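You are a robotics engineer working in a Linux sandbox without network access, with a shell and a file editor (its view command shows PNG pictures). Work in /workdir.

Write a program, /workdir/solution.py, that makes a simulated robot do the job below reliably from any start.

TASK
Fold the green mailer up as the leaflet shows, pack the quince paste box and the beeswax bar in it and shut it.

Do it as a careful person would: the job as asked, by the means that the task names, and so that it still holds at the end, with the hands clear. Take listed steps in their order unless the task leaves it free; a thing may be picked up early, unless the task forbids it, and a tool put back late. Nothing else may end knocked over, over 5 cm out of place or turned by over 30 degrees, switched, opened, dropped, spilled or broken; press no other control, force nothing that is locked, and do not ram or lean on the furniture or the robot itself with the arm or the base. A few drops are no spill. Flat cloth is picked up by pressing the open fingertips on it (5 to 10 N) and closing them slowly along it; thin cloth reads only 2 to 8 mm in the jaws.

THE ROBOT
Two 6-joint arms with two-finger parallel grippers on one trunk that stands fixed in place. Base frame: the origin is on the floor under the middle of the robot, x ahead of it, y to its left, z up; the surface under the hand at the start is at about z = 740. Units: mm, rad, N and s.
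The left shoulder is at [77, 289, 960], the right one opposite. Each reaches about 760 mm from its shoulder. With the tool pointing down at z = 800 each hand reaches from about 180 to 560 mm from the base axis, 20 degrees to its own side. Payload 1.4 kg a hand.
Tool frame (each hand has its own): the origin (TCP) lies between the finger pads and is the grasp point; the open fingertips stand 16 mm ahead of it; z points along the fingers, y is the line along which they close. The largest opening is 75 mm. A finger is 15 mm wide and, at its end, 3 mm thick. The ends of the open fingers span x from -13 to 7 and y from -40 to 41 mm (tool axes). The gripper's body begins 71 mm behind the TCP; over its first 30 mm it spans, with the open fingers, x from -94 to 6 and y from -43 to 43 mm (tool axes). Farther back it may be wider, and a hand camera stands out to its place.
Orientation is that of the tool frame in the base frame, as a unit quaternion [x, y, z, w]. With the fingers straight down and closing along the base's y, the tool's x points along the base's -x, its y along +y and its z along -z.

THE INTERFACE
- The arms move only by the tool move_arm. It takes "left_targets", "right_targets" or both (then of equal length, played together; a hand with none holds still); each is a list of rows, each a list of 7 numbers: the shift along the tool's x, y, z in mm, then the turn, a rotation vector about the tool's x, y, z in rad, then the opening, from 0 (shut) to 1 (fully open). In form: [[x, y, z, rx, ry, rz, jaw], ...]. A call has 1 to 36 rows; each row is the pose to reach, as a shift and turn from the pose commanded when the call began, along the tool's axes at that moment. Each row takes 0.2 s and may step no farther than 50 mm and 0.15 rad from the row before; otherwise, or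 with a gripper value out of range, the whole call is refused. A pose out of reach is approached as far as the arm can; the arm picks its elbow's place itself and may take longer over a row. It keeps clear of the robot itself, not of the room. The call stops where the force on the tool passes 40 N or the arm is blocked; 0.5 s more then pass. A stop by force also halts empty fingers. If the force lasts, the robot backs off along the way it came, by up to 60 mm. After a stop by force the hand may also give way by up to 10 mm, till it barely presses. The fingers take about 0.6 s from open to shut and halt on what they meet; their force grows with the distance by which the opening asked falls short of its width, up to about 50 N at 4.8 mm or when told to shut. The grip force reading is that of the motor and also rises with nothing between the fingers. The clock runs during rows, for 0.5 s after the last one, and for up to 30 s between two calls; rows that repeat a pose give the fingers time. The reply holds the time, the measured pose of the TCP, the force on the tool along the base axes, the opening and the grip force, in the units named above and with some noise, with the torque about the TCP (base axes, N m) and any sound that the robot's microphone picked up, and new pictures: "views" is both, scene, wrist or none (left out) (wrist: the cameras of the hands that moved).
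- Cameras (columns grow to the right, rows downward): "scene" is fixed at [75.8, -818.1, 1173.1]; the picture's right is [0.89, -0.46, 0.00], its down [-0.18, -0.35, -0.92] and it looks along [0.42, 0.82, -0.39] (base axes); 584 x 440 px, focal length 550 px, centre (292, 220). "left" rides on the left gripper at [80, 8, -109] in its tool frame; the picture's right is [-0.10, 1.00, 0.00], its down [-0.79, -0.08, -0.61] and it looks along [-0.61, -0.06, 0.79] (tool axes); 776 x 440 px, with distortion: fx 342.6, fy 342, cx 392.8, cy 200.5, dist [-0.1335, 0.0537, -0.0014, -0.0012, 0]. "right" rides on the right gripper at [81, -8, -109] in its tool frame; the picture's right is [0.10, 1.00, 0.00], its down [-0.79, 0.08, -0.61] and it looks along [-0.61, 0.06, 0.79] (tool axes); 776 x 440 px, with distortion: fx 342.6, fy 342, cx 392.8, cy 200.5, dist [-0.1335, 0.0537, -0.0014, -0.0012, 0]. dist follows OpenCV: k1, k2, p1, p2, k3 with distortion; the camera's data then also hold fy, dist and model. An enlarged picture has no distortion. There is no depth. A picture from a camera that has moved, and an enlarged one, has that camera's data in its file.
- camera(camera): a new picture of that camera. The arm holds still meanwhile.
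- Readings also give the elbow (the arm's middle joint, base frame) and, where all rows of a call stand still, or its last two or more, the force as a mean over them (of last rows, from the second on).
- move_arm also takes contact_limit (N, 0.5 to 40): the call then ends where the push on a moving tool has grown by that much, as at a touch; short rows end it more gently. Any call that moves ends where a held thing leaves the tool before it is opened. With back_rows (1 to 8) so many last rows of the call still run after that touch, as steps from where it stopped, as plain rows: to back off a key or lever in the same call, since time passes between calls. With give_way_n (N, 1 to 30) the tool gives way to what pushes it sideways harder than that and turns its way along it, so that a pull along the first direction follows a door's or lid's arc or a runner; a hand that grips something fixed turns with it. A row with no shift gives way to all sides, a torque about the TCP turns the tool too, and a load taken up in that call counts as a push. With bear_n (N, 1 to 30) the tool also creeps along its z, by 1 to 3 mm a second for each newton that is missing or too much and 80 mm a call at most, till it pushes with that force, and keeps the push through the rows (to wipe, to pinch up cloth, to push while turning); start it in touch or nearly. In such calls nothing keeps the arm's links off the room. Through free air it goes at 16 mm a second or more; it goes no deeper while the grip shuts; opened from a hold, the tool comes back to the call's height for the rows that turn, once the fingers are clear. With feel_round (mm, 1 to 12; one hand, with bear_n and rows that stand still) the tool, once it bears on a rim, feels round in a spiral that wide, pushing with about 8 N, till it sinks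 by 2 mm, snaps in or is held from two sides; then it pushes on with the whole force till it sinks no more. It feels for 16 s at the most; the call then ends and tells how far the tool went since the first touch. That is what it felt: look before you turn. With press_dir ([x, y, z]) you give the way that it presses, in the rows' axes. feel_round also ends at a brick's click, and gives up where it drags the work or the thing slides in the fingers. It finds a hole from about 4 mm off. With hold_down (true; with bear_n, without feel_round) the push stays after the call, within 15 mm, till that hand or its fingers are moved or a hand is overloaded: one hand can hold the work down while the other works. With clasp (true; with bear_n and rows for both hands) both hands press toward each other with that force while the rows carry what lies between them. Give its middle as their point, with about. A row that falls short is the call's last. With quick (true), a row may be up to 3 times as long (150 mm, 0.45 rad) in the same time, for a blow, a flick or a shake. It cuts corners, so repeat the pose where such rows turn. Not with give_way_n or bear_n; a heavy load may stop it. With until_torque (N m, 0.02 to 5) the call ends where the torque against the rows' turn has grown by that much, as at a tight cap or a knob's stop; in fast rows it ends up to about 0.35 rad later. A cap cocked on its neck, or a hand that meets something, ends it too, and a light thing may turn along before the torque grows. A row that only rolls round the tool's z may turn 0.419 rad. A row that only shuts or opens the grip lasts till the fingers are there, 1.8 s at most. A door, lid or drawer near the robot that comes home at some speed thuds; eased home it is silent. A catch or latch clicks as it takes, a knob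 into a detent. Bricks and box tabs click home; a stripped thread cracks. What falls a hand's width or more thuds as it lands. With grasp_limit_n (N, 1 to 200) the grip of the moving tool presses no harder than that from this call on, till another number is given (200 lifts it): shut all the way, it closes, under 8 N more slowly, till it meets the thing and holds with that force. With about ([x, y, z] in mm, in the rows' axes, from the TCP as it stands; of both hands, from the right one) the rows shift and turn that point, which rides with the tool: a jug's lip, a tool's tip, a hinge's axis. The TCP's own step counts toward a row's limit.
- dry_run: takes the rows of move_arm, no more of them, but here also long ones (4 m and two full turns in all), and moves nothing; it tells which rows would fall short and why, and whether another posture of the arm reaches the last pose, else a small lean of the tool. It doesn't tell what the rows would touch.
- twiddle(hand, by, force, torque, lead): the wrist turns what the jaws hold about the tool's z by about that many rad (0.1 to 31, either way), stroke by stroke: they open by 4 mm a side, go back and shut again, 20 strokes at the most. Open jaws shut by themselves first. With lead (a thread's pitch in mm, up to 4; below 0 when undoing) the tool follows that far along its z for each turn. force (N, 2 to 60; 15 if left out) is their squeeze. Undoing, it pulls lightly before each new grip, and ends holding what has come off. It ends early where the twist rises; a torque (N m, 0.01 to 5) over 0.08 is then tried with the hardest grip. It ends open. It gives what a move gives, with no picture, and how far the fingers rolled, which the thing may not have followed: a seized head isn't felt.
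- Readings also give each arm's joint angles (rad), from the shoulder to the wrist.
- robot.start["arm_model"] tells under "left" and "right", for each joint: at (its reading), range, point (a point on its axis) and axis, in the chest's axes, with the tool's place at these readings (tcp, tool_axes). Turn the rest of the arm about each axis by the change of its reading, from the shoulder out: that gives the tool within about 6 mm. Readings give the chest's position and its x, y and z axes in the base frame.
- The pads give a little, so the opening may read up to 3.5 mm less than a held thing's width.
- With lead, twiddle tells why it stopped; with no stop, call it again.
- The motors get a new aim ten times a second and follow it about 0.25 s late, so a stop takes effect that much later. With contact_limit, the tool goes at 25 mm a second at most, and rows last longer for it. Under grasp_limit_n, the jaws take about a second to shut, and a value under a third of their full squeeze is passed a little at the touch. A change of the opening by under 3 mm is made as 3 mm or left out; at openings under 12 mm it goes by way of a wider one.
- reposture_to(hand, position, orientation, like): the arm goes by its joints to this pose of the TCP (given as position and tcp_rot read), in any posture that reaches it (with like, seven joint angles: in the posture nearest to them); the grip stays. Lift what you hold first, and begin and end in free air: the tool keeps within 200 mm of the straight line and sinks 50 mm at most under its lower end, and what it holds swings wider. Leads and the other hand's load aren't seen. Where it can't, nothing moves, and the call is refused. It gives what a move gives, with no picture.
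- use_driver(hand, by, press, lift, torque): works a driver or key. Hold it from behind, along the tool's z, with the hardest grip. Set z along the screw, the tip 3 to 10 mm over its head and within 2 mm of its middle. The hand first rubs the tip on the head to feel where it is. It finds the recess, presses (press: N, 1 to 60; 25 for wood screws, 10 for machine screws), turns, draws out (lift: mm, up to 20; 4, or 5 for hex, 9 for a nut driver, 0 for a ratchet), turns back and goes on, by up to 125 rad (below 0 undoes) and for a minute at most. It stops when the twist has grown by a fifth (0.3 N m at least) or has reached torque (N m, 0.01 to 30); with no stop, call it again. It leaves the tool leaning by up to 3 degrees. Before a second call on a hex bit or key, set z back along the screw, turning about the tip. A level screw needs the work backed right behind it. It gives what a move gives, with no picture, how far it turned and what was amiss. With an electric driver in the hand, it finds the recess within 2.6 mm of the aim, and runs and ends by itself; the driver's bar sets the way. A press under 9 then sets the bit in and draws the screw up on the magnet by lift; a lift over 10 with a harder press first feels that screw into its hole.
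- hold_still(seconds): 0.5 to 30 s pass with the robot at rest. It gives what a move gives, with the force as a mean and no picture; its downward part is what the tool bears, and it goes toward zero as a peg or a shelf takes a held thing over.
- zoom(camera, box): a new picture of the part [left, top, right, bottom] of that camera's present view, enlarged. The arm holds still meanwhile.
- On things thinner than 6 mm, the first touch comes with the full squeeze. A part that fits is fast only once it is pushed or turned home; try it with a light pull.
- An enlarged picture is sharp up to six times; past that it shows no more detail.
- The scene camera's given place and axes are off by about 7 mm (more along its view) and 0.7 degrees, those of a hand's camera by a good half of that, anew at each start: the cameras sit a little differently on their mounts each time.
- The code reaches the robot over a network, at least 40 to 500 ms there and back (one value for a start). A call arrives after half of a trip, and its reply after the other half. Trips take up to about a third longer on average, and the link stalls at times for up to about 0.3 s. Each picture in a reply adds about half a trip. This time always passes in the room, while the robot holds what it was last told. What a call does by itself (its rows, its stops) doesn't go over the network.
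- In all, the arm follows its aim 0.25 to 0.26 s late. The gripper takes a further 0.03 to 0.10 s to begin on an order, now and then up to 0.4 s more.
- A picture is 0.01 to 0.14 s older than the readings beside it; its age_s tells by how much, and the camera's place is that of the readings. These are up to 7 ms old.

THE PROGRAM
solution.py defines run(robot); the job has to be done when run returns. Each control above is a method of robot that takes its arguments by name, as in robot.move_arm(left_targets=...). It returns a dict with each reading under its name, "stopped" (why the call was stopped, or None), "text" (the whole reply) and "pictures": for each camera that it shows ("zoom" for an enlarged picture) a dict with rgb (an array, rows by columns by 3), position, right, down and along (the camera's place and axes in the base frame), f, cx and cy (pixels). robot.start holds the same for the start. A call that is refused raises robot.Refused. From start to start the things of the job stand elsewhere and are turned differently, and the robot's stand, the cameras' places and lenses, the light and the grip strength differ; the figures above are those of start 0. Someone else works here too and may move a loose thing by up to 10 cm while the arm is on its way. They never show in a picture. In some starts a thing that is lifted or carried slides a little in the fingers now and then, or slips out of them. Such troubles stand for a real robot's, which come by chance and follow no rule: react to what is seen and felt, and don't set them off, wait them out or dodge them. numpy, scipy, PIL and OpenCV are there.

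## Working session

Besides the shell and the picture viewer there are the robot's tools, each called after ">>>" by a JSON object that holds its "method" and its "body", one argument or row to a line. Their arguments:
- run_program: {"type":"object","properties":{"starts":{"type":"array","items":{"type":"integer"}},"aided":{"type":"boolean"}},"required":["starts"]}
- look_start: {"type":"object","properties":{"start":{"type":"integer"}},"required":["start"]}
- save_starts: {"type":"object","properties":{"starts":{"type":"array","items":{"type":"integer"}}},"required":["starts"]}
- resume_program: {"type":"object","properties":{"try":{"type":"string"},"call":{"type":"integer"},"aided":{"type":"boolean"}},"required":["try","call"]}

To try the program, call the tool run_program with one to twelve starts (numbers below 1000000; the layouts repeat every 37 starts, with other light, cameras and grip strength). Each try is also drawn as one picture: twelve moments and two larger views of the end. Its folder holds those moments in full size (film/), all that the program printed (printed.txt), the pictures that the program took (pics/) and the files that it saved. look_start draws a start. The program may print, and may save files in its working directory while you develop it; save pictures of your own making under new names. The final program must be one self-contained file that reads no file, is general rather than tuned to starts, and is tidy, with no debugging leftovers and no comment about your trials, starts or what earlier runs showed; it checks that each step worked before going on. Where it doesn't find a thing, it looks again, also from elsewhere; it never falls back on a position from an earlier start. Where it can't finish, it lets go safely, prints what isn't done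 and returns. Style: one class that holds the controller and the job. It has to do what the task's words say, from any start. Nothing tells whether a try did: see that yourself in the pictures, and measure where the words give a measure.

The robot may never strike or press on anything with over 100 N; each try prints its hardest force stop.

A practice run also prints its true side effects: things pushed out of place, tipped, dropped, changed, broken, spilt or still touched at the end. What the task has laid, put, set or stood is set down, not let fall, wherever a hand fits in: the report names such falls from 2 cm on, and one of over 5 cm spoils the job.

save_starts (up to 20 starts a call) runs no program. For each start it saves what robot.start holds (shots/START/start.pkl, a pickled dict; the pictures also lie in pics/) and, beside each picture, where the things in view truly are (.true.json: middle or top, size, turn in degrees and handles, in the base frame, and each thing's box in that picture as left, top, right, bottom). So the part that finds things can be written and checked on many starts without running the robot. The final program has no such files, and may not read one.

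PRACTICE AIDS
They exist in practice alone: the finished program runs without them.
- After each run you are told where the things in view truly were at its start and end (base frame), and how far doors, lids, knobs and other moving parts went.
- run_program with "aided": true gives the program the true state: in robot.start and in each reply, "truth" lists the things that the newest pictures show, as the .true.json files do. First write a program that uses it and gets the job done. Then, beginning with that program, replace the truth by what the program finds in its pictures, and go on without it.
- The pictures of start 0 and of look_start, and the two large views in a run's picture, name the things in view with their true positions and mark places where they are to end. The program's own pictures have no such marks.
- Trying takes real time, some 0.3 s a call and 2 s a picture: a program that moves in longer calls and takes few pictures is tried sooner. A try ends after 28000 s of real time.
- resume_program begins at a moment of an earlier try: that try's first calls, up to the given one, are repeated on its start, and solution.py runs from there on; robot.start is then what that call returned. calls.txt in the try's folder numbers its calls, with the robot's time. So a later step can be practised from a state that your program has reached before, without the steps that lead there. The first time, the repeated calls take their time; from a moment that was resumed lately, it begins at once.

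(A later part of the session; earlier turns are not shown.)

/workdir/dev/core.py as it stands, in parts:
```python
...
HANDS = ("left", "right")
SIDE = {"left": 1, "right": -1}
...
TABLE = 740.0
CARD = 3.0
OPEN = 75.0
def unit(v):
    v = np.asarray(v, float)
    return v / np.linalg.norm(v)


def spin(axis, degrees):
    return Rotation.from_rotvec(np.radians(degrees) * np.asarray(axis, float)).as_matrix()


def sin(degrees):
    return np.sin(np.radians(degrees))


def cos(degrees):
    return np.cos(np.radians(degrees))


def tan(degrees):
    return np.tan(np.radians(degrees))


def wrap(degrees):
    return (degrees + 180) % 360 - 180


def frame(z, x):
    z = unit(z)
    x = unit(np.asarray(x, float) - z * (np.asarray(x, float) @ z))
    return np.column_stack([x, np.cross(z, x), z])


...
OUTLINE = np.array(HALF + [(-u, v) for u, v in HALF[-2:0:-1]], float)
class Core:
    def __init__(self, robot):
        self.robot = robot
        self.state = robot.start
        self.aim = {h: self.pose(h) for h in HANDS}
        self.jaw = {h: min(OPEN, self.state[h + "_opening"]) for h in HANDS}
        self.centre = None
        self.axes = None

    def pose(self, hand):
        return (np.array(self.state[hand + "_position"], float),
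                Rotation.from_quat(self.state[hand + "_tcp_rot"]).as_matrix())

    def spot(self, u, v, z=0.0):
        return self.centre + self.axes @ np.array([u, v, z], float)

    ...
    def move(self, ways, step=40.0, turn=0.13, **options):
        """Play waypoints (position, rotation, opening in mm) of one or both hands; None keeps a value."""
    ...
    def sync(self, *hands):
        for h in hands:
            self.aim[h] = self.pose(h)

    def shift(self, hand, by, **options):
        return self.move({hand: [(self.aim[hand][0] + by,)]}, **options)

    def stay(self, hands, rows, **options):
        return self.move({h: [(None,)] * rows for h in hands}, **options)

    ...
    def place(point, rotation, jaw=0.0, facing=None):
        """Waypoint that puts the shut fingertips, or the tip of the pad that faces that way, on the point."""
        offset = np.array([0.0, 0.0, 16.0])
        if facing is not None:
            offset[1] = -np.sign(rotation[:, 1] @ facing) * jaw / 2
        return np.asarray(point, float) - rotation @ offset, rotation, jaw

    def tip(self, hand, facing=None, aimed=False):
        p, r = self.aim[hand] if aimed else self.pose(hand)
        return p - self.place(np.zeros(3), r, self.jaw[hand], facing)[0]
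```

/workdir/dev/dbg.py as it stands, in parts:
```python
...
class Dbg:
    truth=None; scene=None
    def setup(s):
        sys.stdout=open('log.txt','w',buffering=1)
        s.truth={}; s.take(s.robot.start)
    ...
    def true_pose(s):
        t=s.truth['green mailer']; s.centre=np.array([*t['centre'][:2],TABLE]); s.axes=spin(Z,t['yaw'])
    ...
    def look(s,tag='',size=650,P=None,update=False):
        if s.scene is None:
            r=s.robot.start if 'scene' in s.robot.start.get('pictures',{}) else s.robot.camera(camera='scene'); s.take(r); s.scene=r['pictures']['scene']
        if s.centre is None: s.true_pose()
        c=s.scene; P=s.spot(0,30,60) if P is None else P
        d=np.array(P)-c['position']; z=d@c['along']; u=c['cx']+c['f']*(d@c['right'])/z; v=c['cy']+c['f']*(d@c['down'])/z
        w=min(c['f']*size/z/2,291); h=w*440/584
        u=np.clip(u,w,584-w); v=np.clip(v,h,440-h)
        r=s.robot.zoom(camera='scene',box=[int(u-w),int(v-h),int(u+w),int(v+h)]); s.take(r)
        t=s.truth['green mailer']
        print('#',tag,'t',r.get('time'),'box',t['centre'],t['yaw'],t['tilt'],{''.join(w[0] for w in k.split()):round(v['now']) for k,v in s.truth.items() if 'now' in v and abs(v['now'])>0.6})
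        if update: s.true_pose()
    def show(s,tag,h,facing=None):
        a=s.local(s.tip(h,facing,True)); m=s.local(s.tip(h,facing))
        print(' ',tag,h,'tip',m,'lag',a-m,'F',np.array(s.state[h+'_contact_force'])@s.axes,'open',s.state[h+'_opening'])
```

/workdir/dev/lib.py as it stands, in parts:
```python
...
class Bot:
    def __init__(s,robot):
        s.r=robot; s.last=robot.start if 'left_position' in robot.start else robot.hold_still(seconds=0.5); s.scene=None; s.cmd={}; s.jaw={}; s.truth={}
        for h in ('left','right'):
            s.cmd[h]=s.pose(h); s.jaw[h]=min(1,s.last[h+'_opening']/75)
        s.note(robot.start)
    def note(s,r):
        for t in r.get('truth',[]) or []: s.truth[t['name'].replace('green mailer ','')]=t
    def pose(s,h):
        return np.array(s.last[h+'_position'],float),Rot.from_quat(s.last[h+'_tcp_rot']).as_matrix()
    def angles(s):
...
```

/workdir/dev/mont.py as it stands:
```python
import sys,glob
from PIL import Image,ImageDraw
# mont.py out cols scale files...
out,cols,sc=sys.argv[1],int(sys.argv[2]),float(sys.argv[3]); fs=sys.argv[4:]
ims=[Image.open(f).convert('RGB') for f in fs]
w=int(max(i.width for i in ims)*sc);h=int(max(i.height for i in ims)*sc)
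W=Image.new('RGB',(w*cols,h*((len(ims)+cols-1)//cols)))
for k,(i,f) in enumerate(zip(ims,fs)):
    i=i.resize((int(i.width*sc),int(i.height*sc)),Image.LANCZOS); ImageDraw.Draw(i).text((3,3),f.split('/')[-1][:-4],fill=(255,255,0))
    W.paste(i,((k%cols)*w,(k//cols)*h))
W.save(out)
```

```bash
cd /workdir && for s in 0 37; do echo == $s; cut -c1-230 runs/023_start$s/log.txt; done
```

```text
== 0
closed0 [ -0. -70.  -0.] tip 48.29365203948248 box 32.240344499281065 lag [ -2.5 -20.2   4.3] [5.3, 5.2, 13.4]
closed0 [ 0. 70.  0.] tip 32.43665881773907 box 18.240344499281065 lag [ 2.3 14.9  4.8] [-5.1, -7.4, 10.6]
closed0 [-60.  -0.  -0.] tip 31.712249356828806 box 26.0 lag [-24.3  -0.1   3.7] [8.2, -1.4, 14.4]
closed0 [60.  0.  0.] tip 20.570134970461027 box 11.0 lag [12.7  3.1  3.6] [-8.8, -3.4, 3.9]
open0 [ -0. -70.  -0.] tip 54.17318844299171 box 36.0 lag [ -4.4 -15.1   3. ] [3.9, 5.9, 9.6]
open0 [ 0. 70.  0.] tip 40.30429974143285 box 23.0 lag [ 0.3 12.9  1.8] [-3.0, -6.3, 9.2]
open0 [-60.  -0.  -0.] tip 36.32952339464589 box 29.0 lag [-22.   -5.6   2.6] [6.8, -0.6, 11.7]
open0 [60.  0.  0.] tip 24.949635412734494 box 9.0 lag [11.  -0.8  3.3] [-6.4, -2.7, 5.0]
open20 [ -0. -70.  -0.] tip 51.452874238097884 box 27.775911381991875 lag [-11.9 -16.8  -2. ] [0.5, 6.1, 12.2]
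open20 [ 0. 70.  0.] tip 42.17294369472106 box 25.0 lag [-6.7  9.3 -3.5] [-1.4, -4.5, 3.7]
open20 [-60.  -0.  -0.] tip 44.65234133734822 box 23.937164993935767 lag [-21.2  -7.8  -1.3] [4.8, 1.5, 5.8]
open20 [60.  0.  0.] tip 21.73466777245079 box 9.0 lag [14.8 -3.4 -0.1] [-6.8, -2.6, 8.7]
closed30 [ -0. -70.  -0.] tip 49.4732295940746 box 27.0 lag [-14.1 -19.9  -2.8] [0.3, 5.5, 7.0]
closed30 [ 0. 70.  0.] tip 34.358585449411706 box 18.792235522828626 lag [-9.5 13.5 -2. ] [-1.4, -5.4, 8.4]
closed30 [-60.  -0.  -0.] tip 42.544829753540284 box 29.0 lag [-26.1  -6.5  -2.2] [4.9, 1.4, 6.2]
closed30 [60.  0.  0.] tip 31.04988225616745 box 12.0 lag [ 1.2 -1.2 -4. ] [-1.9, -2.2, 2.3]
side20 [ -0. -70.  -0.] tip 50.0529475915608 box 29.0 lag [ -2.1 -18.1   3.3] [3.1, 5.0, 6.2]
side20 [ 0. 70.  0.] tip 45.96840979088554 box 34.207764477171374 lag [2.6 4.3 1.3] [0.9, -4.3, 8.3]
side20 [-60.  -0.  -0.] tip 39.51938352507358 box 29.062835006064233 lag [-16.7  -9.4   0.5] [5.7, -1.7, 10.1]
side20 [60.  0.  0.] tip 23.550739084004363 box 12.0 lag [17.6 -3.5  1.9] [-6.3, -1.3, 7.1]
== 37
closed0 [ -0. -70.  -0.] tip 49.193114622555655 box 35.240344499281065 lag [ -1.8 -17.8   5. ] [-1.7, 4.9, 9.8]
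closed0 [ 0. 70.  0.] tip 31.272514975081023 box 18.240344499281065 lag [ 2.7 18.4  4.7] [-3.1, -6.3, 11.3]
closed0 [-60.  -0.  -0.] tip 30.420566538825767 box 20.0 lag [-25.1   2.6   3.9] [9.5, -1.0, 15.4]
closed0 [60.  0.  0.] tip 19.006490179649347 box 9.0 lag [13.4  5.5  3.8] [-8.0, -3.1, 5.8]
open0 [ -0. -70.  -0.] tip 56.001810363338485 box 36.0 lag [  1.7 -13.    3.4] [3.8, 4.8, 8.2]
open0 [ 0. 70.  0.] tip 42.233249795064665 box 27.0 lag [ 6.2 13.2  1.5] [-2.3, -5.8, 9.5]
open0 [-60.  -0.  -0.] tip 37.28963975236769 box 32.0 lag [-15.2  -5.6   2.3] [5.0, -1.1, 11.6]
open0 [60.  0.  0.] tip 23.921179463118733 box 13.0 lag [18.7 -0.4  3.4] [-6.8, -3.4, 9.4]
open20 [ -0. -70.  -0.] tip 47.79464976702826 box 27.0 lag [-11.2 -21.3  -2.3] [0.4, 6.3, 10.7]
open20 [ 0. 70.  0.] tip 37.83403753593397 box 24.0 lag [-6.8  8.9 -3.2] [-2.7, -4.4, 9.4]
open20 [-60.  -0.  -0.] tip 45.182364456534344 box 28.0 lag [-20.8  -9.6  -1.4] [5.2, 1.3, 5.9]
open20 [60.  0.  0.] tip 20.886953760261065 box 9.066603730930808 lag [16.  -4.5 -0.1] [-4.2, -1.6, 13.4]
closed30 [ -0. -70.  -0.] tip 47.68181186321581 box 28.0 lag [-14.7 -20.1  -2.8] [-1.0, 5.2, 8.2]
closed30 [ 0. 70.  0.] tip 32.436494876515695 box 19.0 lag [-9.6 15.1 -2. ] [-1.8, -5.3, 8.4]
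closed30 [-60.  -0.  -0.] tip 41.46554000127719 box 28.066603730930808 lag [-27.2  -4.4  -2.1] [4.5, 0.8, 6.4]
  !! 49.5 ['stopped in row 5 (right hand): the force on the tool passed its limit at 40 N (the readings are from after the stop); the commanded pose is now the measured one']
closed30 [60.  0.  0.] tip 6.596099910711075 box 1.0 lag [0. 0. 0.] [0.0, 0.1, 3.3]
side20 [ -0. -70.  -0.] tip 49.45773443012251 box 31.0 lag [  0.2 -18.9   2.9] [2.4, 4.1, 6.1]
side20 [ 0. 70.  0.] tip 45.11382517510728 box 32.0 lag [5.2 4.3 1.5] [-1.9, -5.2, 9.2]
side20 [-60.  -0.  -0.] tip 40.57703545397305 box 32.0 lag [-13.1  -9.1   0.1] [5.7, -0.6, 8.5]
side20 [60.  0.  0.] tip 25.77267444380385 box 16.0 lag [19.1 -3.4  1.5] [-6.7, -2.6, 8.4]
```

```bash
cd /workdir/dev && cat >> core.py <<'EOF'

    @staticmethod
    def slack(hand, position, rotation):
        """How far (rad) the arm stays from its limits at this pose; below 0 where it cannot get there."""
        z = rotation[:, 2]
        wrist = position - 166.7 * z - 43.8 * rotation[:, 0] - (60, 300 * SIDE[hand], 960)
        out = unit(wrist * (1, 1, 0))
        pitch = np.arctan2(z @ out, z[2]) % (2 * np.pi)
        link = out * np.sin(pitch) + Z * np.cos(pitch)
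        axis = out * np.cos(pitch) - Z * np.sin(pitch)
        yaw = np.arctan2(np.cross(link, z) @ axis, link @ z)
        roll = np.arctan2(np.cross(axis, rotation[:, 0]) @ z, axis @ rotation[:, 0])
        r, h = (wrist - 74 * link) @ out - 20, (wrist - 74 * link)[2]
        bend = (r * r + h * h - 264 ** 2 - 252.2 ** 2) / (2 * 264 * 252.2)
        if bend > 1:
            return 1 - bend
        bend = np.arccos(max(bend, -1))
        shoulder = np.arctan2(r, h) - np.arctan2(252.2 * np.sin(bend), 264 + 252.2 * np.cos(bend))
        camera, body = position + rotation @ (87, 0, -119), position + rotation @ (-40, 0, -82)
        trunk = min(max(camera[0] - 195, camera[2] - 885), max(body[0] - 235, body[2] - 900)) / 100
        return min(bend - 0.2, 1.536 - abs(pitch - shoulder - bend - 0.24), 1.536 - abs(yaw), 2.059 - abs(roll), trunk)

    def travel(self, goals, height):
        """Up to the height, across and down to each hand's waypoint."""
        ways = {}
        for h, (p, r, jaw) in goals.items():
            here = self.aim[h][0]
            ways[h] = [(np.r_[here[:2], max(here[2], height)],), (np.r_[p[:2], max(p[2], height)], r, jaw), (p,)]
        done = self.move(ways, step=48, turn=0.145)
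        self.sync(*goals)
        return done

    def rest(self, *hands, height=880.0):
        self.travel({h: (np.array([340, 330 * SIDE[h], 900.0]), frame(-Z + X * tan(10), -X), OPEN) for h in hands}, height)

    def unload(self, *hands, rise=50.0):
        """Take the sideways strain out of pressing hands, then lift them."""
        self.move({h: [(np.r_[self.pose(h)[0][:2], self.aim[h][0][2]],), (self.pose(h)[0] + Z * rise,)] for h in hands})
        self.sync(*hands)
EOF
cat > s1.py <<'EOF'
from core import *
GOODS = {"quince paste box": (85.0, 48.0, 19.0), "beeswax bar": (78.0, 42.0, 18.0)}
class S1(Core):
    def grasp_for(self, hand, point, yaw, tilts=(0, 10, 20, 30, 40, -10)):
        best = (-9, None)
        for along in (spin(Z, yaw)[:, 0], -spin(Z, yaw)[:, 0]):
            for tilt in tilts:
                for lean in (0, 7, -7):
                    r = spin(along, lean) @ frame(-Z + along * tan(tilt), -along)
                    p = self.place(np.r_[point[:2], TABLE + 4 + 7 * sin(abs(tilt)) + 24 * sin(abs(lean))], r)[0]
                    score = min(self.slack(hand, p, r), self.slack(hand, p + Z * 45, r), 0.3) - abs(lean) / 50 - abs(tilt - 15) / 500
                    if score > best[0]:
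                        best = (score, p, r, along)
        return best

    def park(self, name, spot):
        point, yaw = self.find_good(name)
        hand = "left" if point[1] > 0 else "right"
        score, p, r, along = self.grasp_for(hand, point, yaw)
        print('park', name, hand, score, p, r[:, 2], along)
        self.travel({hand: (p + Z * 45, r, OPEN)}, 850)
        self.move({hand: [(p,)]}, step=20)
        self.move({hand: [(None, None, 0)]}, grasp_limit_n=20)
        print('  grip', self.state[hand + '_opening'], self.tip(hand))
        turn = -np.degrees(np.arctan2(along[1], along[0]))
        q = np.r_[spot, 0] + spin(Z, turn) @ (p - np.r_[point[:2], 0])
        self.move({hand: [(p + Z * 18,), (q + Z * 18, spin(Z, turn) @ r), (q + Z * 6,)]}, step=30)
        self.stay([hand], 4, bear_n=3, press=-Z)
        self.move({hand: [(None, None, OPEN)]}, grasp_limit_n=200)
        self.sync(hand)
        self.shift(hand, Z * 50)

    def drag(self, centre, yaw):
        c0, yaw0 = self.spot(0, 55), self.yaw
        turn = wrap(yaw - yaw0)
        goal = centre + spin(Z, yaw) @ (0, 55, 0)
        reach = lambda c, a: ((OUTLINE - (0, 55)) @ spin(Z, a)[0, :2]).max() + c[0]
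        limit = max(reach(c0, yaw0), reach(goal, yaw)) + 5
        part = min(1.25, 55 / max(abs(turn), 1))
        n = int(max(abs(turn) * part / 5, np.linalg.norm(goal - c0) * part / 15, 2))
        way = []
        for t in np.linspace(0, part, n + 1):
            c, a = c0 + (goal - c0) * t, yaw0 + turn * t
            way.append((c - X * max(0, reach(c, a) - limit - 60 * max(0, t - 1)), spin(Z, a)))
        grid = np.array([(u, v, CARD) for u in range(-210, 211, 15) for v in range(-100, 281, 15)
                         if not (70 < abs(u) < 112 and abs(v) < 60) and not (abs(u) > 80 and 45 < abs(v) < 77)], float)
        track = np.array([c + (grid - (0, 55, 0)) @ r.T for c, r in way])
        slid = grid + 0.3 * (track[-1] - track[0]) @ spin(Z, yaw0 + turn * part / 2)
        inside = lambda points: np.array([cv2.pointPolygonTest(OUTLINE.astype("f"), (p[0], p[1]), True) for p in points])
        keep = (inside(grid) > 20) & (inside(slid) > 12)
        track = track[:, keep]
        near = np.clip(c0[0] - 50, 325, 365)
        cost = {}
        for h in HANDS:
            span = np.hypot(track[..., 0] - 60, track[..., 1] - 300 * SIDE[h]).max(0)
            cost[h] = np.maximum(0, span - 500) + 2 * np.maximum(0, near - track[..., 0].min(0))
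        gap = (track[:, :, None, 1] - track[:, None, :, 1]).min(0)
        total = cost["left"][:, None] + cost["right"][None] + np.maximum(0, 170 - gap) - 0.1 * np.minimum(gap, 260)
        pick = dict(zip(HANDS, np.unravel_index(total.argmin(), total.shape)))
        print('pick', {h: grid[keep][pick[h]] for h in HANDS}, total.min(), gap[pick['left'], pick['right']])
        tool = frame(-Z + X * tan(10), -X)
        path = {h: track[:, pick[h]] + Z * 4 for h in HANDS}
        self.travel({h: self.place(path[h][0] + Z * 30, tool) for h in HANDS}, 810)
        self.move({h: [self.place(path[h][0], tool)] for h in HANDS})
        down = dict(bear_n=8, press=-Z)
        self.stay(HANDS, 5, **down)
        lag = {h: unit(path[h][-1] - path[h][-2]) * 18 for h in HANDS}
        self.move({h: [self.place(p, tool) for p in [*path[h][1:], path[h][-1] + lag[h]]] for h in HANDS}, **down)
        for h in HANDS: self.show('dragged', h)
        self.unload(*HANDS)

    def lay_out(self):
        self.locate()
        yaw = 0 if abs(self.yaw) < 90 else 180
        centre = np.array([np.clip(self.spot(0, 60)[0], 365, 420), 0, TABLE])
        for name, side in zip(GOODS, (1, -1)):
            self.park(name, (centre[0] + 70, 460 * side))
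        for attempt in range(6):
            self.locate()
            if abs(wrap(self.yaw - yaw)) < 7 and np.linalg.norm(self.centre - centre) < 18:
                break
            self.drag(centre, yaw)
EOF
cat >> dbg.py <<'EOF'
    def locate(s,*a,**k): s.look('locate',update=True,size=1100)
    def find_good(s,name,*a,**k):
        t=s.truth[name]; return np.array(t['centre'],float),t['yaw']
EOF
cat > /workdir/solution.py <<'EOF'
import sys
sys.path.insert(0,'/workdir/dev')
from dbg import *
from s1 import *
class J(Dbg,S1): pass
def run(robot):
    j=J(robot); j.setup(); j.true_pose()
    j.lay_out()
    j.rest(*HANDS)
    robot.camera(camera='left'); robot.camera(camera='right'); robot.camera(camera='scene')
EOF
python3 - <<'EOF'
import sys,json,glob
sys.path.insert(0,'/workdir/dev')
from s1 import *
j=S1.__new__(S1)
for k in range(20):
    T={}
    for f in glob.glob(f'/workdir/shots/{k}/pics/*.true.json'):
        for t in json.load(open(f))['things']: T[t['name']]=t
    o=[]
    for n,h in zip(GOODS,HANDS):
        s,p,r,a=j.grasp_for(h,np.array(T[n]['centre']),T[n]['yaw']); o.append((round(s,2),np.round(r[:,2],2).tolist()))
    if min(o[0][0],o[1][0])<0.25: print(k,o)
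EOF
```

```text
3 [(0.29, [0.02, -0.17, -0.98]), (np.float64(0.03), [-0.17, 0.05, -0.98])]
7 [(np.float64(-0.43), [0.15, -0.33, -0.93]), (0.29, [0.12, 0.12, -0.98])]
```

>>> {"method": "run_program", "body": {
  "starts": [0,1,9,3],
  "aided": true
}}

```text
start 0: the program ran to its end; ended at 36 s after 26 calls; force stops 0; side effects: none; picture: runs/024_start0/film.png
truly, at the start (base frame, mm): green mailer middle [433.0, -103.0, 741.0], turned -14.0 degrees; quince paste box middle [486.0, 309.0, 749.0], turned 53.0 degrees; green mailer inside top [434.0, -99.0, 743.0], turned -14.0 degrees; beeswax bar middle [346.0, -350.0, 749.0], turned -18.0 degrees; green mailer left lid wing middle [371.0, 101.0, 741.0], turned to 0.0 degrees (shut 90.0, open 0.0); green mailer left back ear middle [338.0, 14.0, 741.0], turned to 0.0 degrees (shut 90.0, open 0.0); green mailer left front ear middle [293.0, -161.0, 741.0], turned to -0.0 degrees (shut 90.0, open 0.0); green mailer left outer wall middle [306.0, -71.0, 741.0], turned to -0.0 degrees (shut 90.0, open 0.0); green mailer lid middle [478.0, 73.0, 741.0], turned to -0.0 degrees (shut 90.0, open 0.0); green mailer left wall top middle [272.0, -62.0, 741.0], turned to 0.0 degrees (shut 90.0, open 0.0); green mailer left inner wall middle [237.0, -53.0, 741.0], turned to 0.0 degrees (shut 90.0, open 0.0); green mailer back wall middle [456.0, -14.0, 741.0], turned to -0.0 degrees (shut 90.0, open 0.0); green mailer front wall middle [411.0, -192.0, 741.0], turned to 0.0 degrees (shut 90.0, open 0.0); green mailer tuck flap middle [499.0, 156.0, 741.0], turned to -0.0 degrees (shut 90.0, open 0.0); green mailer right lid wing middle [586.0, 45.0, 741.0], turned to 0.0 degrees (shut 90.0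, open 0.0); green mailer right front ear middle [528.0, -221.0, 741.0], turned to -0.0 degrees (shut 90.0, open 0.0)
truly, at the end (base frame, mm): green mailer middle [427.0, -5.0, 742.0], turned -5.0 degrees; quince paste box middle [488.0, 462.0, 749.0], turned 0.0 degrees; green mailer inside top [428.0, -1.0, 743.0], turned -5.0 degrees; beeswax bar middle [491.0, -454.0, 749.0], turned 1.0 degrees; green mailer tuck flap middle [449.0, 261.0, 742.0], turned to 0.4 degrees (shut 90.0, open 0.0); green mailer left lid wing middle [332.0, 185.0, 742.0], turned to 0.4 degrees (shut 90.0, open 0.0); green mailer lid middle [442.0, 176.0, 741.0], turned to 0.1 degrees (shut 90.0, open 0.0); green mailer left back ear middle [314.0, 95.0, 742.0], turned to 0.3 degrees (shut 90.0, open 0.0); green mailer left front ear middle [299.0, -85.0, 742.0], turned to 0.2 degrees (shut 90.0, open 0.0); green mailer front wall middle [420.0, -96.0, 742.0], turned to 0.0 degrees (shut 90.0, open 0.0); green mailer back wall middle [435.0, 86.0, 742.0], turned to -0.1 degrees (shut 90.0, open 0.0); green mailer right lid wing middle [553.0, 167.0, 742.0], turned to 0.4 degrees (shut 90.0, open 0.0); green mailer right front ear middle [541.0, -105.0, 742.0], turned to 0.3 degrees (shut 90.0, open 0.0); green mailer left outer wall middle [297.0, 5.0, 742.0], turned to 0.0 degrees (shut 90.0, open 0.0); green mailer left wall top middle [261.0, 8.0, 742.0], turned to -0.0 degrees (shut 90.0, open 0.0); green mailer right back ear middle [556.0, 75.0, 742.0], turned to 0.3 degrees (shut 90.0, open 0.0)
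truly, parts that move: green mailer left lid wing turns from 90 (shut) to 0 (open) degrees: 0 at the start, 0 to 0.4 on the way, 0.4 at the end; green mailer left back ear turns from 90 (shut) to 0 (open) degrees: 0 at the start, 0 to 0.3 on the way, 0.3 at the end; green mailer left front ear turns from 90 (shut) to 0 (open) degrees: -0 at the start, -0 to 0.2 on the way, 0.2 at the end; green mailer left outer wall turns from 90 (shut) to 0 (open) degrees: -0 at the start, -0 to -0 on the way, 0 at the end; green mailer lid turns from 90 (shut) to 0 (open) degrees: -0 at the start, -0 to 0.1 on the way, 0.1 at the end; green mailer left wall top turns from 90 (shut) to 0 (open) degrees: 0 at the start, 0 to 0 on the way, -0 at the end; green mailer left inner wall turns from 90 (shut) to 0 (open) degrees: 0 at the start, 0 to 0 on the way, 0 at the end; green mailer back wall turns from 90 (shut) to 0 (open) degrees: -0 at the start, -0.1 to -0 on the way, -0.1 at the end

start 1: the program ran to its end; ended at 69 s after 50 calls; force stops 0; side effects: none; picture: runs/024_start1/film.png
truly, at the start (base frame, mm): green mailer middle [279.0, 91.0, 741.0], turned -77.0 degrees; quince paste box middle [381.0, 347.0, 749.0], turned -132.0 degrees; green mailer inside top [283.0, 92.0, 743.0], turned -77.0 degrees; beeswax bar middle [475.0, -203.0, 749.0], turned 108.0 degrees; green mailer left back ear middle [340.0, 230.0, 741.0], turned to 0.0 degrees (shut 90.0, open 0.0); green mailer left wall top middle [242.0, 254.0, 741.0], turned to 0.0 degrees (shut 90.0, open 0.0); green mailer left outer wall middle [250.0, 219.0, 741.0], turned to -0.0 degrees (shut 90.0, open 0.0); green mailer left inner wall middle [235.0, 289.0, 741.0], turned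 to 0.0 degrees (shut 90.0, open 0.0); green mailer left lid wing middle [432.0, 240.0, 741.0], turned to 0.0 degrees (shut 90.0, open 0.0); green mailer left front ear middle [164.0, 190.0, 741.0], turned to -0.0 degrees (shut 90.0, open 0.0); green mailer back wall middle [368.0, 112.0, 741.0], turned to -0.0 degrees (shut 90.0, open 0.0); green mailer lid middle [456.0, 131.0, 741.0], turned to -0.0 degrees (shut 90.0, open 0.0); green mailer front wall middle [190.0, 71.0, 741.0], turned to 0.0 degrees (shut 90.0, open 0.0); green mailer tuck flap middle [540.0, 150.0, 741.0], turned to -0.0 degrees (shut 90.0, open 0.0); green mailer right back ear middle [394.0, -7.0, 741.0], turned to 0.0 degrees (shut 90.0, open 0.0); green mailer right outer wall middle [308.0, -36.0, 741.0], turned to -0.0 degrees (shut 90.0, open 0.0)
truly, at the end (base frame, mm): green mailer middle [358.0, -3.0, 742.0], turned -5.0 degrees; quince paste box middle [435.0, 455.0, 749.0], turned -179.0 degrees; green mailer inside top [358.0, 1.0, 743.0], turned -5.0 degrees; beeswax bar middle [428.0, -463.0, 749.0], turned 2.0 degrees; green mailer tuck flap middle [382.0, 264.0, 742.0], turned to 0.4 degrees (shut 90.0, open 0.0); green mailer lid middle [374.0, 178.0, 741.0], turned to 0.1 degrees (shut 90.0, open 0.0); green mailer left lid wing middle [263.0, 189.0, 742.0], turned to 0.3 degrees (shut 90.0, open 0.0); green mailer right lid wing middle [485.0, 169.0, 742.0], turned to 0.5 degrees (shut 90.0, open 0.0); green mailer back wall middle [366.0, 89.0, 742.0], turned to -0.1 degrees (shut 90.0, open 0.0); green mailer front wall middle [350.0, -94.0, 742.0], turned to 0.0 degrees (shut 90.0, open 0.0); green mailer left back ear middle [245.0, 98.0, 742.0], turned to 0.3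 degrees (shut 90.0, open 0.0); green mailer right front ear middle [471.0, -103.0, 742.0], turned to 0.2 degrees (shut 90.0, open 0.0); green mailer left front ear middle [229.0, -82.0, 742.0], turned to 0.2 degrees (shut 90.0, open 0.0); green mailer right back ear middle [487.0, 76.0, 742.0], turned to 0.4 degrees (shut 90.0, open 0.0); green mailer left outer wall middle [227.0, 9.0, 742.0], turned to 0.1 degrees (shut 90.0, open 0.0); green mailer left wall top middle [192.0, 12.0, 742.0], turned to -0.1 degrees (shut 90.0, open 0.0)
truly, parts that move: green mailer left back ear turns from 90 (shut) to 0 (open) degrees: 0 at the start, 0 to 0.3 on the way, 0.3 at the end; green mailer left wall top turns from 90 (shut) to 0 (open) degrees: 0 at the start, -0.1 to 0 on the way, -0.1 at the end; green mailer left outer wall turns from 90 (shut) to 0 (open) degrees: -0 at the start, -0 to 0.1 on the way, 0.1 at the end; green mailer left inner wall turns from 90 (shut) to 0 (open) degrees: 0 at the start, 0 to 0 on the way, 0 at the end; green mailer left lid wing turns from 90 (shut) to 0 (open) degrees: 0 at the start, 0 to 0.3 on the way, 0.3 at the end; green mailer left front ear turns from 90 (shut) to 0 (open) degrees: -0 at the start, -0 to 0.2 on the way, 0.2 at the end; green mailer back wall turns from 90 (shut) to 0 (open) degrees: -0 at the start, -0.1 to -0 on the way, -0.1 at the end; green mailer lid turns from 90 (shut) to 0 (open) degrees: -0 at the start, -0 to 0.1 on the way, 0.1 at the end

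start 9: the program ran to its end; ended at 46 s after 32 calls; force stops 0; side effects: none; picture: runs/024_start9/film.png
truly, at the start (base frame, mm): green mailer middle [497.0, -8.0, 741.0], turned 131.0 degrees; quince paste box middle [462.0, 294.0, 749.0], turned -64.0 degrees; green mailer inside top [494.0, -10.0, 743.0], turned 131.0 degrees; beeswax bar middle [449.0, -372.0, 749.0], turned 138.0 degrees; green mailer tuck flap middle [294.0, -182.0, 741.0], turned to -0.0 degrees (shut 90.0, open 0.0); green mailer lid middle [359.0, -126.0, 741.0], turned to -0.0 degrees (shut 90.0, open 0.0); green mailer right lid wing middle [286.0, -42.0, 741.0], turned to 0.0 degrees (shut 90.0, open 0.0); green mailer right inner wall middle [365.0, 146.0, 741.0], turned to 0.0 degrees (shut 90.0, open 0.0); green mailer right wall top middle [388.0, 119.0, 741.0], turned to 0.0 degrees (shut 90.0, open 0.0); green mailer right back ear middle [349.0, 26.0, 741.0], turned to 0.0 degrees (shut 90.0, open 0.0); green mailer right outer wall middle [412.0, 92.0, 741.0], turned to -0.0 degrees (shut 90.0, open 0.0); green mailer back wall middle [427.0, -67.0, 741.0], turned to -0.0 degrees (shut 90.0, open 0.0); green mailer left lid wing middle [431.0, -211.0, 741.0], turned to 0.0 degrees (shut 90.0, open 0.0); green mailer right front ear middle [486.0, 143.0, 741.0], turned to -0.0 degrees (shut 90.0, open 0.0); green mailer left back ear middle [507.0, -159.0, 741.0], turned to 0.0 degrees (shut 90.0, open 0.0); green mailer front wall middle [566.0, 52.0, 741.0], turned to 0.0 degrees (shut 90.0, open 0.0)
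truly, at the end (base frame, mm): green mailer middle [428.0, 4.0, 742.0], turned 176.0 degrees; quince paste box middle [495.0, 461.0, 749.0], turned -1.0 degrees; green mailer inside top [428.0, 0.0, 743.0], turned 176.0 degrees; beeswax bar middle [491.0, -455.0, 749.0], turned 179.0 degrees; green mailer tuck flap middle [410.0, -263.0, 742.0], turned to 0.3 degrees (shut 90.0, open 0.0); green mailer right lid wing middle [305.0, -170.0, 742.0], turned to 0.1 degrees (shut 90.0, open 0.0); green mailer lid middle [416.0, -177.0, 741.0], turned to 0.0 degrees (shut 90.0, open 0.0); green mailer right front ear middle [313.0, 102.0, 742.0], turned to 0.1 degrees (shut 90.0, open 0.0); green mailer left lid wing middle [526.0, -185.0, 741.0], turned to -0.0 degrees (shut 90.0, open 0.0); green mailer right back ear middle [301.0, -78.0, 742.0], turned to 0.2 degrees (shut 90.0, open 0.0); green mailer front wall middle [434.0, 95.0, 742.0], turned to 0.0 degrees (shut 90.0, open 0.0); green mailer back wall middle [422.0, -88.0, 742.0], turned to -0.0 degrees (shut 90.0, open 0.0); green mailer left back ear middle [543.0, -94.0, 742.0], turned to 0.4 degrees (shut 90.0, open 0.0); green mailer right outer wall middle [297.0, 13.0, 741.0], turned to -0.0 degrees (shut 90.0, open 0.0); green mailer left front ear middle [555.0, 86.0, 742.0], turned to 0.4 degrees (shut 90.0, open 0.0); green mailer right wall top middle [261.0, 15.0, 741.0], turned to -0.0 degrees (shut 90.0, open 0.0)
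truly, parts that move: green mailer tuck flap turns from 90 (shut) to 0 (open) degrees: -0 at the start, -0 to 0.3 on the way, 0.3 at the end; green mailer lid turns from 90 (shut) to 0 (open) degrees: -0 at the start, -0 to -0 on the way, 0 at the end; green mailer right lid wing turns from 90 (shut) to 0 (open) degrees: 0 at the start, 0 to 0.1 on the way, 0.1 at the end; green mailer right inner wall turns from 90 (shut) to 0 (open) degrees: 0 at the start, 0 to 0 on the way, 0 at the end; green mailer right wall top turns from 90 (shut) to 0 (open) degrees: 0 at the start, 0 to 0 on the way, -0 at the end; green mailer right back ear turns from 90 (shut) to 0 (open) degrees: 0 at the start, 0 to 0.2 on the way, 0.2 at the end; green mailer right outer wall turns from 90 (shut) to 0 (open) degrees: -0 at the start, -0 to -0 on the way, -0 at the end; green mailer back wall turns from 90 (shut) to 0 (open) degrees: -0 at the start, -0 to -0 on the way, -0 at the end

start 3: the program ran to its end; ended at 51 s after 32 calls; force stops 0; side effects: none; picture: runs/024_start3/film.png
truly, at the start (base frame, mm): green mailer middle [312.0, -161.0, 741.0], turned -142.0 degrees; quince paste box middle [434.0, 173.0, 749.0], turned -82.0 degrees; green mailer inside top [315.0, -164.0, 743.0], turned -142.0 degrees; beeswax bar middle [228.0, -406.0, 749.0], turned 163.0 degrees; green mailer right back ear middle [273.0, -306.0, 741.0], turned to 0.0 degrees (shut 90.0, open 0.0); green mailer back wall middle [369.0, -233.0, 741.0], turned to -0.0 degrees (shut 90.0, open 0.0); green mailer right lid wing middle [337.0, -372.0, 741.0], turned to 0.0 degrees (shut 90.0, open 0.0); green mailer lid middle [424.0, -303.0, 741.0], turned to -0.0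 degrees (shut 90.0, open 0.0); green mailer right outer wall middle [209.0, -242.0, 741.0], turned to -0.0 degrees (shut 90.0, open 0.0); green mailer right inner wall middle [153.0, -286.0, 741.0], turned to 0.0 degrees (shut 90.0, open 0.0); green mailer tuck flap middle [478.0, -371.0, 741.0], turned to -0.0 degrees (shut 90.0, open 0.0); green mailer left back ear middle [463.0, -156.0, 741.0], turned to 0.0 degrees (shut 90.0, open 0.0); green mailer left lid wing middle [512.0, -235.0, 741.0], turned to 0.0 degrees (shut 90.0, open 0.0); green mailer front wall middle [256.0, -89.0, 741.0], turned to 0.0 degrees (shut 90.0, open 0.0); green mailer left outer wall middle [415.0, -80.0, 741.0], turned to -0.0 degrees (shut 90.0, open 0.0); green mailer left wall top middle [443.0, -57.0, 741.0], turned to 0.0 degrees (shut 90.0, open 0.0)
truly, at the end (base frame, mm): green mailer middle [364.0, -4.0, 742.0], turned -178.0 degrees; quince paste box middle [493.0, 249.0, 749.0], turned -95.0 degrees; green mailer inside top [364.0, -8.0, 743.0], turned -178.0 degrees; beeswax bar middle [436.0, -463.0, 749.0], turned -176.0 degrees; green mailer tuck flap middle [373.0, -272.0, 742.0], turned to 0.2 degrees (shut 90.0, open 0.0); green mailer lid middle [370.0, -185.0, 741.0], turned to 0.0 degrees (shut 90.0, open 0.0); green mailer right lid wing middle [259.0, -189.0, 742.0], turned to 0.1 degrees (shut 90.0, open 0.0); green mailer left lid wing middle [481.0, -182.0, 741.0], turned to 0.0 degrees (shut 90.0, open 0.0); green mailer back wall middle [367.0, -96.0, 742.0], turned to -0.1 degrees (shut 90.0, open 0.0); green mailer front wall middle [361.0, 87.0, 742.0], turned to 0.0 degrees (shut 90.0, open 0.0); green mailer right back ear middle [246.0, -98.0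, 742.0], turned to 0.0 degrees (shut 90.0, open 0.0); green mailer right front ear middle [240.0, 82.0, 742.0], turned to 0.2 degrees (shut 90.0, open 0.0); green mailer left front ear middle [483.0, 90.0, 742.0], turned to -0.0 degrees (shut 90.0, open 0.0); green mailer left back ear middle [488.0, -90.0, 742.0], turned to 0.1 degrees (shut 90.0, open 0.0); green mailer right outer wall middle [233.0, -8.0, 742.0], turned to 0.1 degrees (shut 90.0, open 0.0); green mailer left outer wall middle [495.0, 0.0, 742.0], turned to 0.1 degrees (shut 90.0, open 0.0)
truly, parts that move: green mailer right back ear turns from 90 (shut) to 0 (open) degrees: 0 at the start, 0 to 0 on the way, 0 at the end; green mailer back wall turns from 90 (shut) to 0 (open) degrees: -0 at the start, -0.1 to -0 on the way, -0.1 at the end; green mailer right lid wing turns from 90 (shut) to 0 (open) degrees: 0 at the start, 0 to 0.1 on the way, 0.1 at the end; green mailer lid turns from 90 (shut) to 0 (open) degrees: -0 at the start, -0.1 to -0 on the way, 0 at the end; green mailer right outer wall turns from 90 (shut) to 0 (open) degrees: -0 at the start, -0 to 0.1 on the way, 0.1 at the end; green mailer right inner wall turns from 90 (shut) to 0 (open) degrees: 0 at the start, 0 to 0 on the way, 0 at the end; green mailer tuck flap turns from 90 (shut) to 0 (open) degrees: -0 at the start, -0 to 0.2 on the way, 0.2 at the end; green mailer left back ear turns from 90 (shut) to 0 (open) degrees: 0 at the start, 0 to 0.1 on the way, 0.1 at the end
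```

```bash
cd /workdir && for s in 0 1 9 3; do echo == $s; cut -c1-230 runs/024_start$s/log.txt; done
```

```text
== 0
# locate t None box [433.0, -103.0, 741.0] -14.0 0 {}
park quince paste box left 0.29 [484.3 306.8 761. ] [ 0.1  0.1 -1. ] [0.6 0.8 0. ]
  grip 47.7 [485.2 309.7 743.9]
park beeswax bar right 0.29 [ 343.4 -349.1  761. ] [ 0.2 -0.1 -1. ] [ 1.  -0.3  0. ]
  grip 41.6 [ 346.9 -349.   744.6]
# locate t None box [433.0, -103.0, 741.0] -14.0 0 {}
pick {'left': array([-30., 170.,   3.]), 'right': array([ -30., -100.,    3.])} -26.0 261.9798460945191
  dragged left tip [-109.6  274.5    0.7] lag [-29.5  13.2   6.3] F [ 4.  -3.   9.9] open 0.0
  dragged right tip [-50.2  13.7   4.1] lag [ 2.4 21.3  2.9] F [-0.8 -6.2  8.8] open 0.0
# locate t None box [427.0, -5.0, 742.0] -5.0 0 {}
== 1
# locate t None box [279.0, 91.0, 741.0] -77.0 0 {}
park quince paste box left 0.29 [379.1 344.9 761. ] [ 0.1  0.1 -1. ] [ 0.7  0.7 -0. ]
  grip 48.0 [380.7 348.2 743.5]
park beeswax bar right 0.29 [ 475.9 -205.6  761. ] [-0.1  0.2 -1. ] [-0.3  1.   0. ]
  grip 42.5 [ 473.9 -202.5  744.9]
# locate t None box [279.0, 91.0, 741.0] -77.0 0 {}
pick {'left': array([-90., 200.,   3.]), 'right': array([60., 35.,  3.])} -18.327243368452297 183.27243368452298
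  dragged left tip [-120.6  108.4    5.4] lag [ -8.2 -47.    1.6] F [ 0.   7.7 13.9] open 0.0
  dragged right tip [ 90.6 106.9   3. ] lag [ 0.4 18.5  4. ] F [ 2.3 -9.2  8.8] open 0.0
# locate t None box [307.0, 49.0, 742.0] -50.0 0 {}
pick {'left': array([-15., 275.,   3.]), 'right': array([ 60., -25.,   3.])} -25.028961613988514 250.2896161398851
  dragged left tip [-132.5  179.     5.5] lag [-27.7 -33.9   1.5] F [ 2.6  5.6 11.7] open 0.0
  dragged right tip [137.6  50.7   2.6] lag [ 5.2 16.7  4.4] F [-2.7 -8.6  5.6] open 0.0
# locate t None box [336.0, 10.0, 742.0] -16.0 0 {}
pick {'left': array([-30., 170.,   3.]), 'right': array([  30., -100.,    3.])} -26.0 265.156905145505
  dragged left tip [-38.7 148.4   5.4] lag [-18.6 -15.7   1.6] F [ 4.7  5.7 14.5] open 0.0
  dragged right tip [ 96.2 -90.    1.9] lag [21.5 10.4  5.1] F [-7.2 -3.3  6.9] open 0.0
# locate t None box [349.0, 0.0, 742.0] -9.0 0 {}
pick {'left': array([-30., 170.,   3.]), 'right': array([   0., -100.,    3.])} -26.0 268.6140453122231
  dragged left tip [-37.3 161.3   5.9] lag [-21.3  -5.7   1.1] F [ 4.7  2.5 11.8] open 0.0
  dragged right tip [  30.5 -100.2    2.4] lag [26.5  8.6  4.6] F [-8.7 -3.4 10.4] open 0.0
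# locate t None box [355.0, -2.0, 742.0] -7.0 0 {}
pick {'left': array([-30., 170.,   3.]), 'right': array([ -15., -100.,    3.])} -26.0 269.4159918277651
  dragged left tip [-37.8 164.7   6.1] lag [-23.2  -1.1   0.9] F [ 5.6  2.8 12.8] open 0.0
  dragged right tip [   7.4 -100.1    2.3] lag [22.9  5.7  4.7] F [-7.9 -2.5  8.9] open 0.0
# locate t None box [358.0, -3.0, 742.0] -5.0 0 {}
== 9
# locate t None box [497.0, -8.0, 741.0] 131.0 0 {}
park quince paste box left 0.29 [460.8 296.5 761. ] [ 0.1 -0.2 -1. ] [ 0.4 -0.9  0. ]
  grip 48.4 [462.8 294.1 743.1]
park beeswax bar right 0.29 [ 446.9 -370.1  761. ] [ 0.1 -0.1 -1. ] [ 0.7 -0.7 -0. ]
  grip 41.6 [ 448.5 -371.9  745.3]
# locate t None box [497.0, -8.0, 741.0] 131.0 0 {}
pick {'left': array([45.,  5.,  3.]), 'right': array([-60., 215.,   3.])} -19.787410938423378 197.87410938423375
  dragged left tip [66.9 96.2  0.7] lag [18.9 22.9  6.3] F [-2.5 -5.3  9.1] open 0.0
  dragged right tip [-145.8  142.3    1.9] lag [ -7.4 -24.    5.1] F [3.2 7.5 7.5] open 0.0
# locate t None box [452.0, -6.0, 741.0] 159.0 0 {}
pick {'left': array([ -15., -100.,    3.]), 'right': array([-105.,  185.,    3.])} -26.0 275.5692586790724
  dragged left tip [ 55.8 -87.4  -0.1] lag [31.9  4.7  7.1] F [-5.1 -2.7 10.2] open 0.0
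  dragged right tip [-130.7  130.4    1.9] lag [-10.9 -19.7   5.1] F [5.3 8.2 8.2] open 0.0
# locate t None box [428.0, 4.0, 742.0] 176.0 0 {}
== 3
# locate t None box [312.0, -161.0, 741.0] -142.0 0 {}
park quince paste box left 0.29 [433.6 175.8 761. ] [ 0.  -0.2 -1. ] [ 0.1 -1.   0. ]
  grip 0.6 [434.1 172.6 743.3]
park beeswax bar right 0.03271975357339556 [ 230.7 -406.8  761. ] [-0.2  0.1 -1. ] [ 1.  -0.3 -0. ]
  grip 41.7 [ 226.6 -405.5  744.4]
# locate t None box [307.0, -149.0, 742.0] -141.0 0 {}
pick {'left': array([-60., -40.,   3.]), 'right': array([-30., 275.,   3.])} -26.0 263.68058959044095
  dragged left tip [-244.5  -77.9    2.3] lag [-13.8  -3.    4.7] F [ 4.8 -3.4  9. ] open 0.0
  dragged right tip [ -4.1 123.4  -1.6] lag [ 22.  -33.7   8.6] F [-1.3  5.7 10.8] open 0.0
# locate t None box [344.0, 1.0, 742.0] -174.0 0 {}
pick {'left': array([-120.,  -85.,    3.]), 'right': array([-120.,  185.,    3.])} -26.0 268.52091174943376
  dragged left tip [-152.1  -66.2    3.3] lag [-19.5  10.9   3.7] F [ 7.1 -4.1  8.7] open 0.0
  dragged right tip [-125.2  204.5    0.9] lag [ 4.  16.6  6.1] F [-1.7 -6.   8.9] open 0.0
# locate t None box [364.0, -4.0, 742.0] -178.0 0 {}
```

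```bash
cd /workdir/dev && tail -4 ../runs/024_start0/calls.txt && python3 - <<'EOF'
s=open('s1.py').read()
s=s.replace("unit(path[h][-1] - path[h][-2]) * 18","unit(path[h][-1] - path[h][-2]) * (32, 20, 0)")
open('s1.py','w').write(s)
s=open('dbg.py').read()
s=s.replace("    def setup(s):\n","    def __init__(s,robot):\n        st=robot.start\n        class R:\n            def __getattr__(_,k): return getattr(robot,k)\n        r=R()\n        if 'left_position' not in st: r.start={**robot.hold_still(seconds=0.5),**st}\n        super().__init__(r); s.setup()\n    def setup(s):\n")
s=s.replace("        if s.centre is None: s.true_pose()\n","        if s.centre is None: s.true_pose()\n")
open('dbg.py','w').write(s)
EOF
cat > s2.py <<'EOF'
from s1 import *
class S2(S1):
    @staticmethod
    def leaning(toward, lean, tilt=10.0):
        """Tool whose pads face along `toward`, the tips leading that way by `lean` and away from the robot by `tilt`."""
        ahead = np.cross(toward, Z)
        ahead = ahead * np.sign(ahead[0])
        return spin(np.cross(toward, Z), lean) @ frame(-Z + ahead * tan(tilt), -ahead)

    def land(self, hand, point, tool, jaw=0.0, facing=None, force=4.0, height=830.0, **options):
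        self.travel({hand: self.place(point + Z * 30, tool, jaw, facing)}, height)
        self.move({hand: [self.place(point + Z * 5, tool, jaw, facing)]})
        self.stay([hand], 6, bear_n=force, press=-Z, **options)

    def hold(self, hand, point, tool, force, height=830.0):
        self.land(hand, point, tool, height=height)
        axis = unit(tool[:, 2] - Z)
        self.stay([hand], 6, bear_n=force, press=axis, hold_down=True)
        self.show('hold', hand)

    def nip(self, hand, edge, toward, jaw, lean=18.0, preload=22.0, height=830.0):
        """Bring a pad against the edge of a flat flap; returns the aimed place of the pad's tip."""
        tool = self.leaning(toward, lean)
        self.land(hand, edge - toward * 13, tool, jaw, toward, height=height)
        self.show('landed', hand, toward)
        self.shift(hand, toward * (13 + preload), step=5, bear_n=2.5, press=-Z)
        self.show('nipped', hand, toward)
        self.aim[hand] = (np.r_[self.aim[hand][0][:2], self.pose(hand)[0][2]], tool)
        return self.tip(hand, toward, aimed=True), tool

    def roles(self):
        self.U, self.V = self.axes[:, 0], self.axes[:, 1]
        return HANDS if self.V[1] > 0 else HANDS[::-1]

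    def start_front(self):
        back, front = self.roles()
        V = self.V
        u = -25 * np.sign(self.U[0])
        self.hold(back, self.spot(u, 30, CARD), self.leaning(-V, 15, 12), 25)
        start, tool = self.nip(front, self.spot(u, -124), V, 45)
        way = [self.place(start + Z * (2 + 65 * sin(a)) + V * (65 * (1 - cos(a)) - a / 6), tool, 45, V) for a in (0, 4, 10, 20, 30, 40, 50)]
        self.move({front: way[:2]}, step=2)
        self.show('up', front, V); self.look('up')
        self.move({front: way[2:]}, step=5)
        self.show('up', front, V); self.look('front up')
        self.move({front: [(self.aim[front][0] - V * 45 - Z * 10,), (self.aim[front][0] - V * 60 + Z * 40,)]}, step=15)
        self.unload(back)
        self.look('front rest', update=True)

    def start_back(self):
        back, front = self.roles()
        V = self.V
        self.hold(front, self.spot(0, -35, CARD), self.leaning(V, 33, 12), 18)
        self.look('held', update=True)
        start, tool = self.nip(back, self.spot(0, 297), -V, 45, preload=20)
        way = [self.place(start + Z * (2 + 238 * sin(a)) - V * (238 * (1 - cos(a)) - min(a, 10)), tool, 45, -V) for a in (0, 1, 4, 10, 20, 30)]
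        self.move({back: way[:2]}, step=2)
        self.move({back: way[2:4]}, step=6)
        self.show('up', back, -V); self.look('back 10', 800)
        self.move({back: way[4:]}, step=10)
        self.show('up', back, -V); self.look('back 30', 800)
        self.move({back: [(self.aim[back][0] + V * 60 - Z * 50,)]}, step=15)
        self.look('back rest', 800)
EOF
cat > /workdir/solution.py <<'EOF'
import sys
sys.path.insert(0,'/workdir/dev')
from dbg import *
from s2 import *
class J(Dbg,S2): pass
def run(robot):
    j=J(robot); j.true_pose()
    j.start_front()
    j.start_back()
EOF
cat > /workdir/dev/log.sh <<'EOF'
#!/bin/bash
# prints log of the newest run(s) and makes a montage of its zooms
cd /workdir; n=$(ls runs | sort -V | tail -1 | cut -d_ -f1); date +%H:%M
for d in runs/${n}_*; do echo == $d; cut -c1-${W:-260} $d/log.txt; grep -A8 Traceback $d/printed.txt | tail -8; done
python3 dev/mont.py pics/m.png ${1:-4} ${2:-0.7} $(for d in runs/${n}_*; do ls $d/pics/${3:-*zoom.png} | tail -${4:-12}; done)
EOF
chmod +x /workdir/dev/log.sh
```

```text
23 35.3 s move_arm
24 35.4 s camera
25 35.6 s camera
26 35.7 s camera
```

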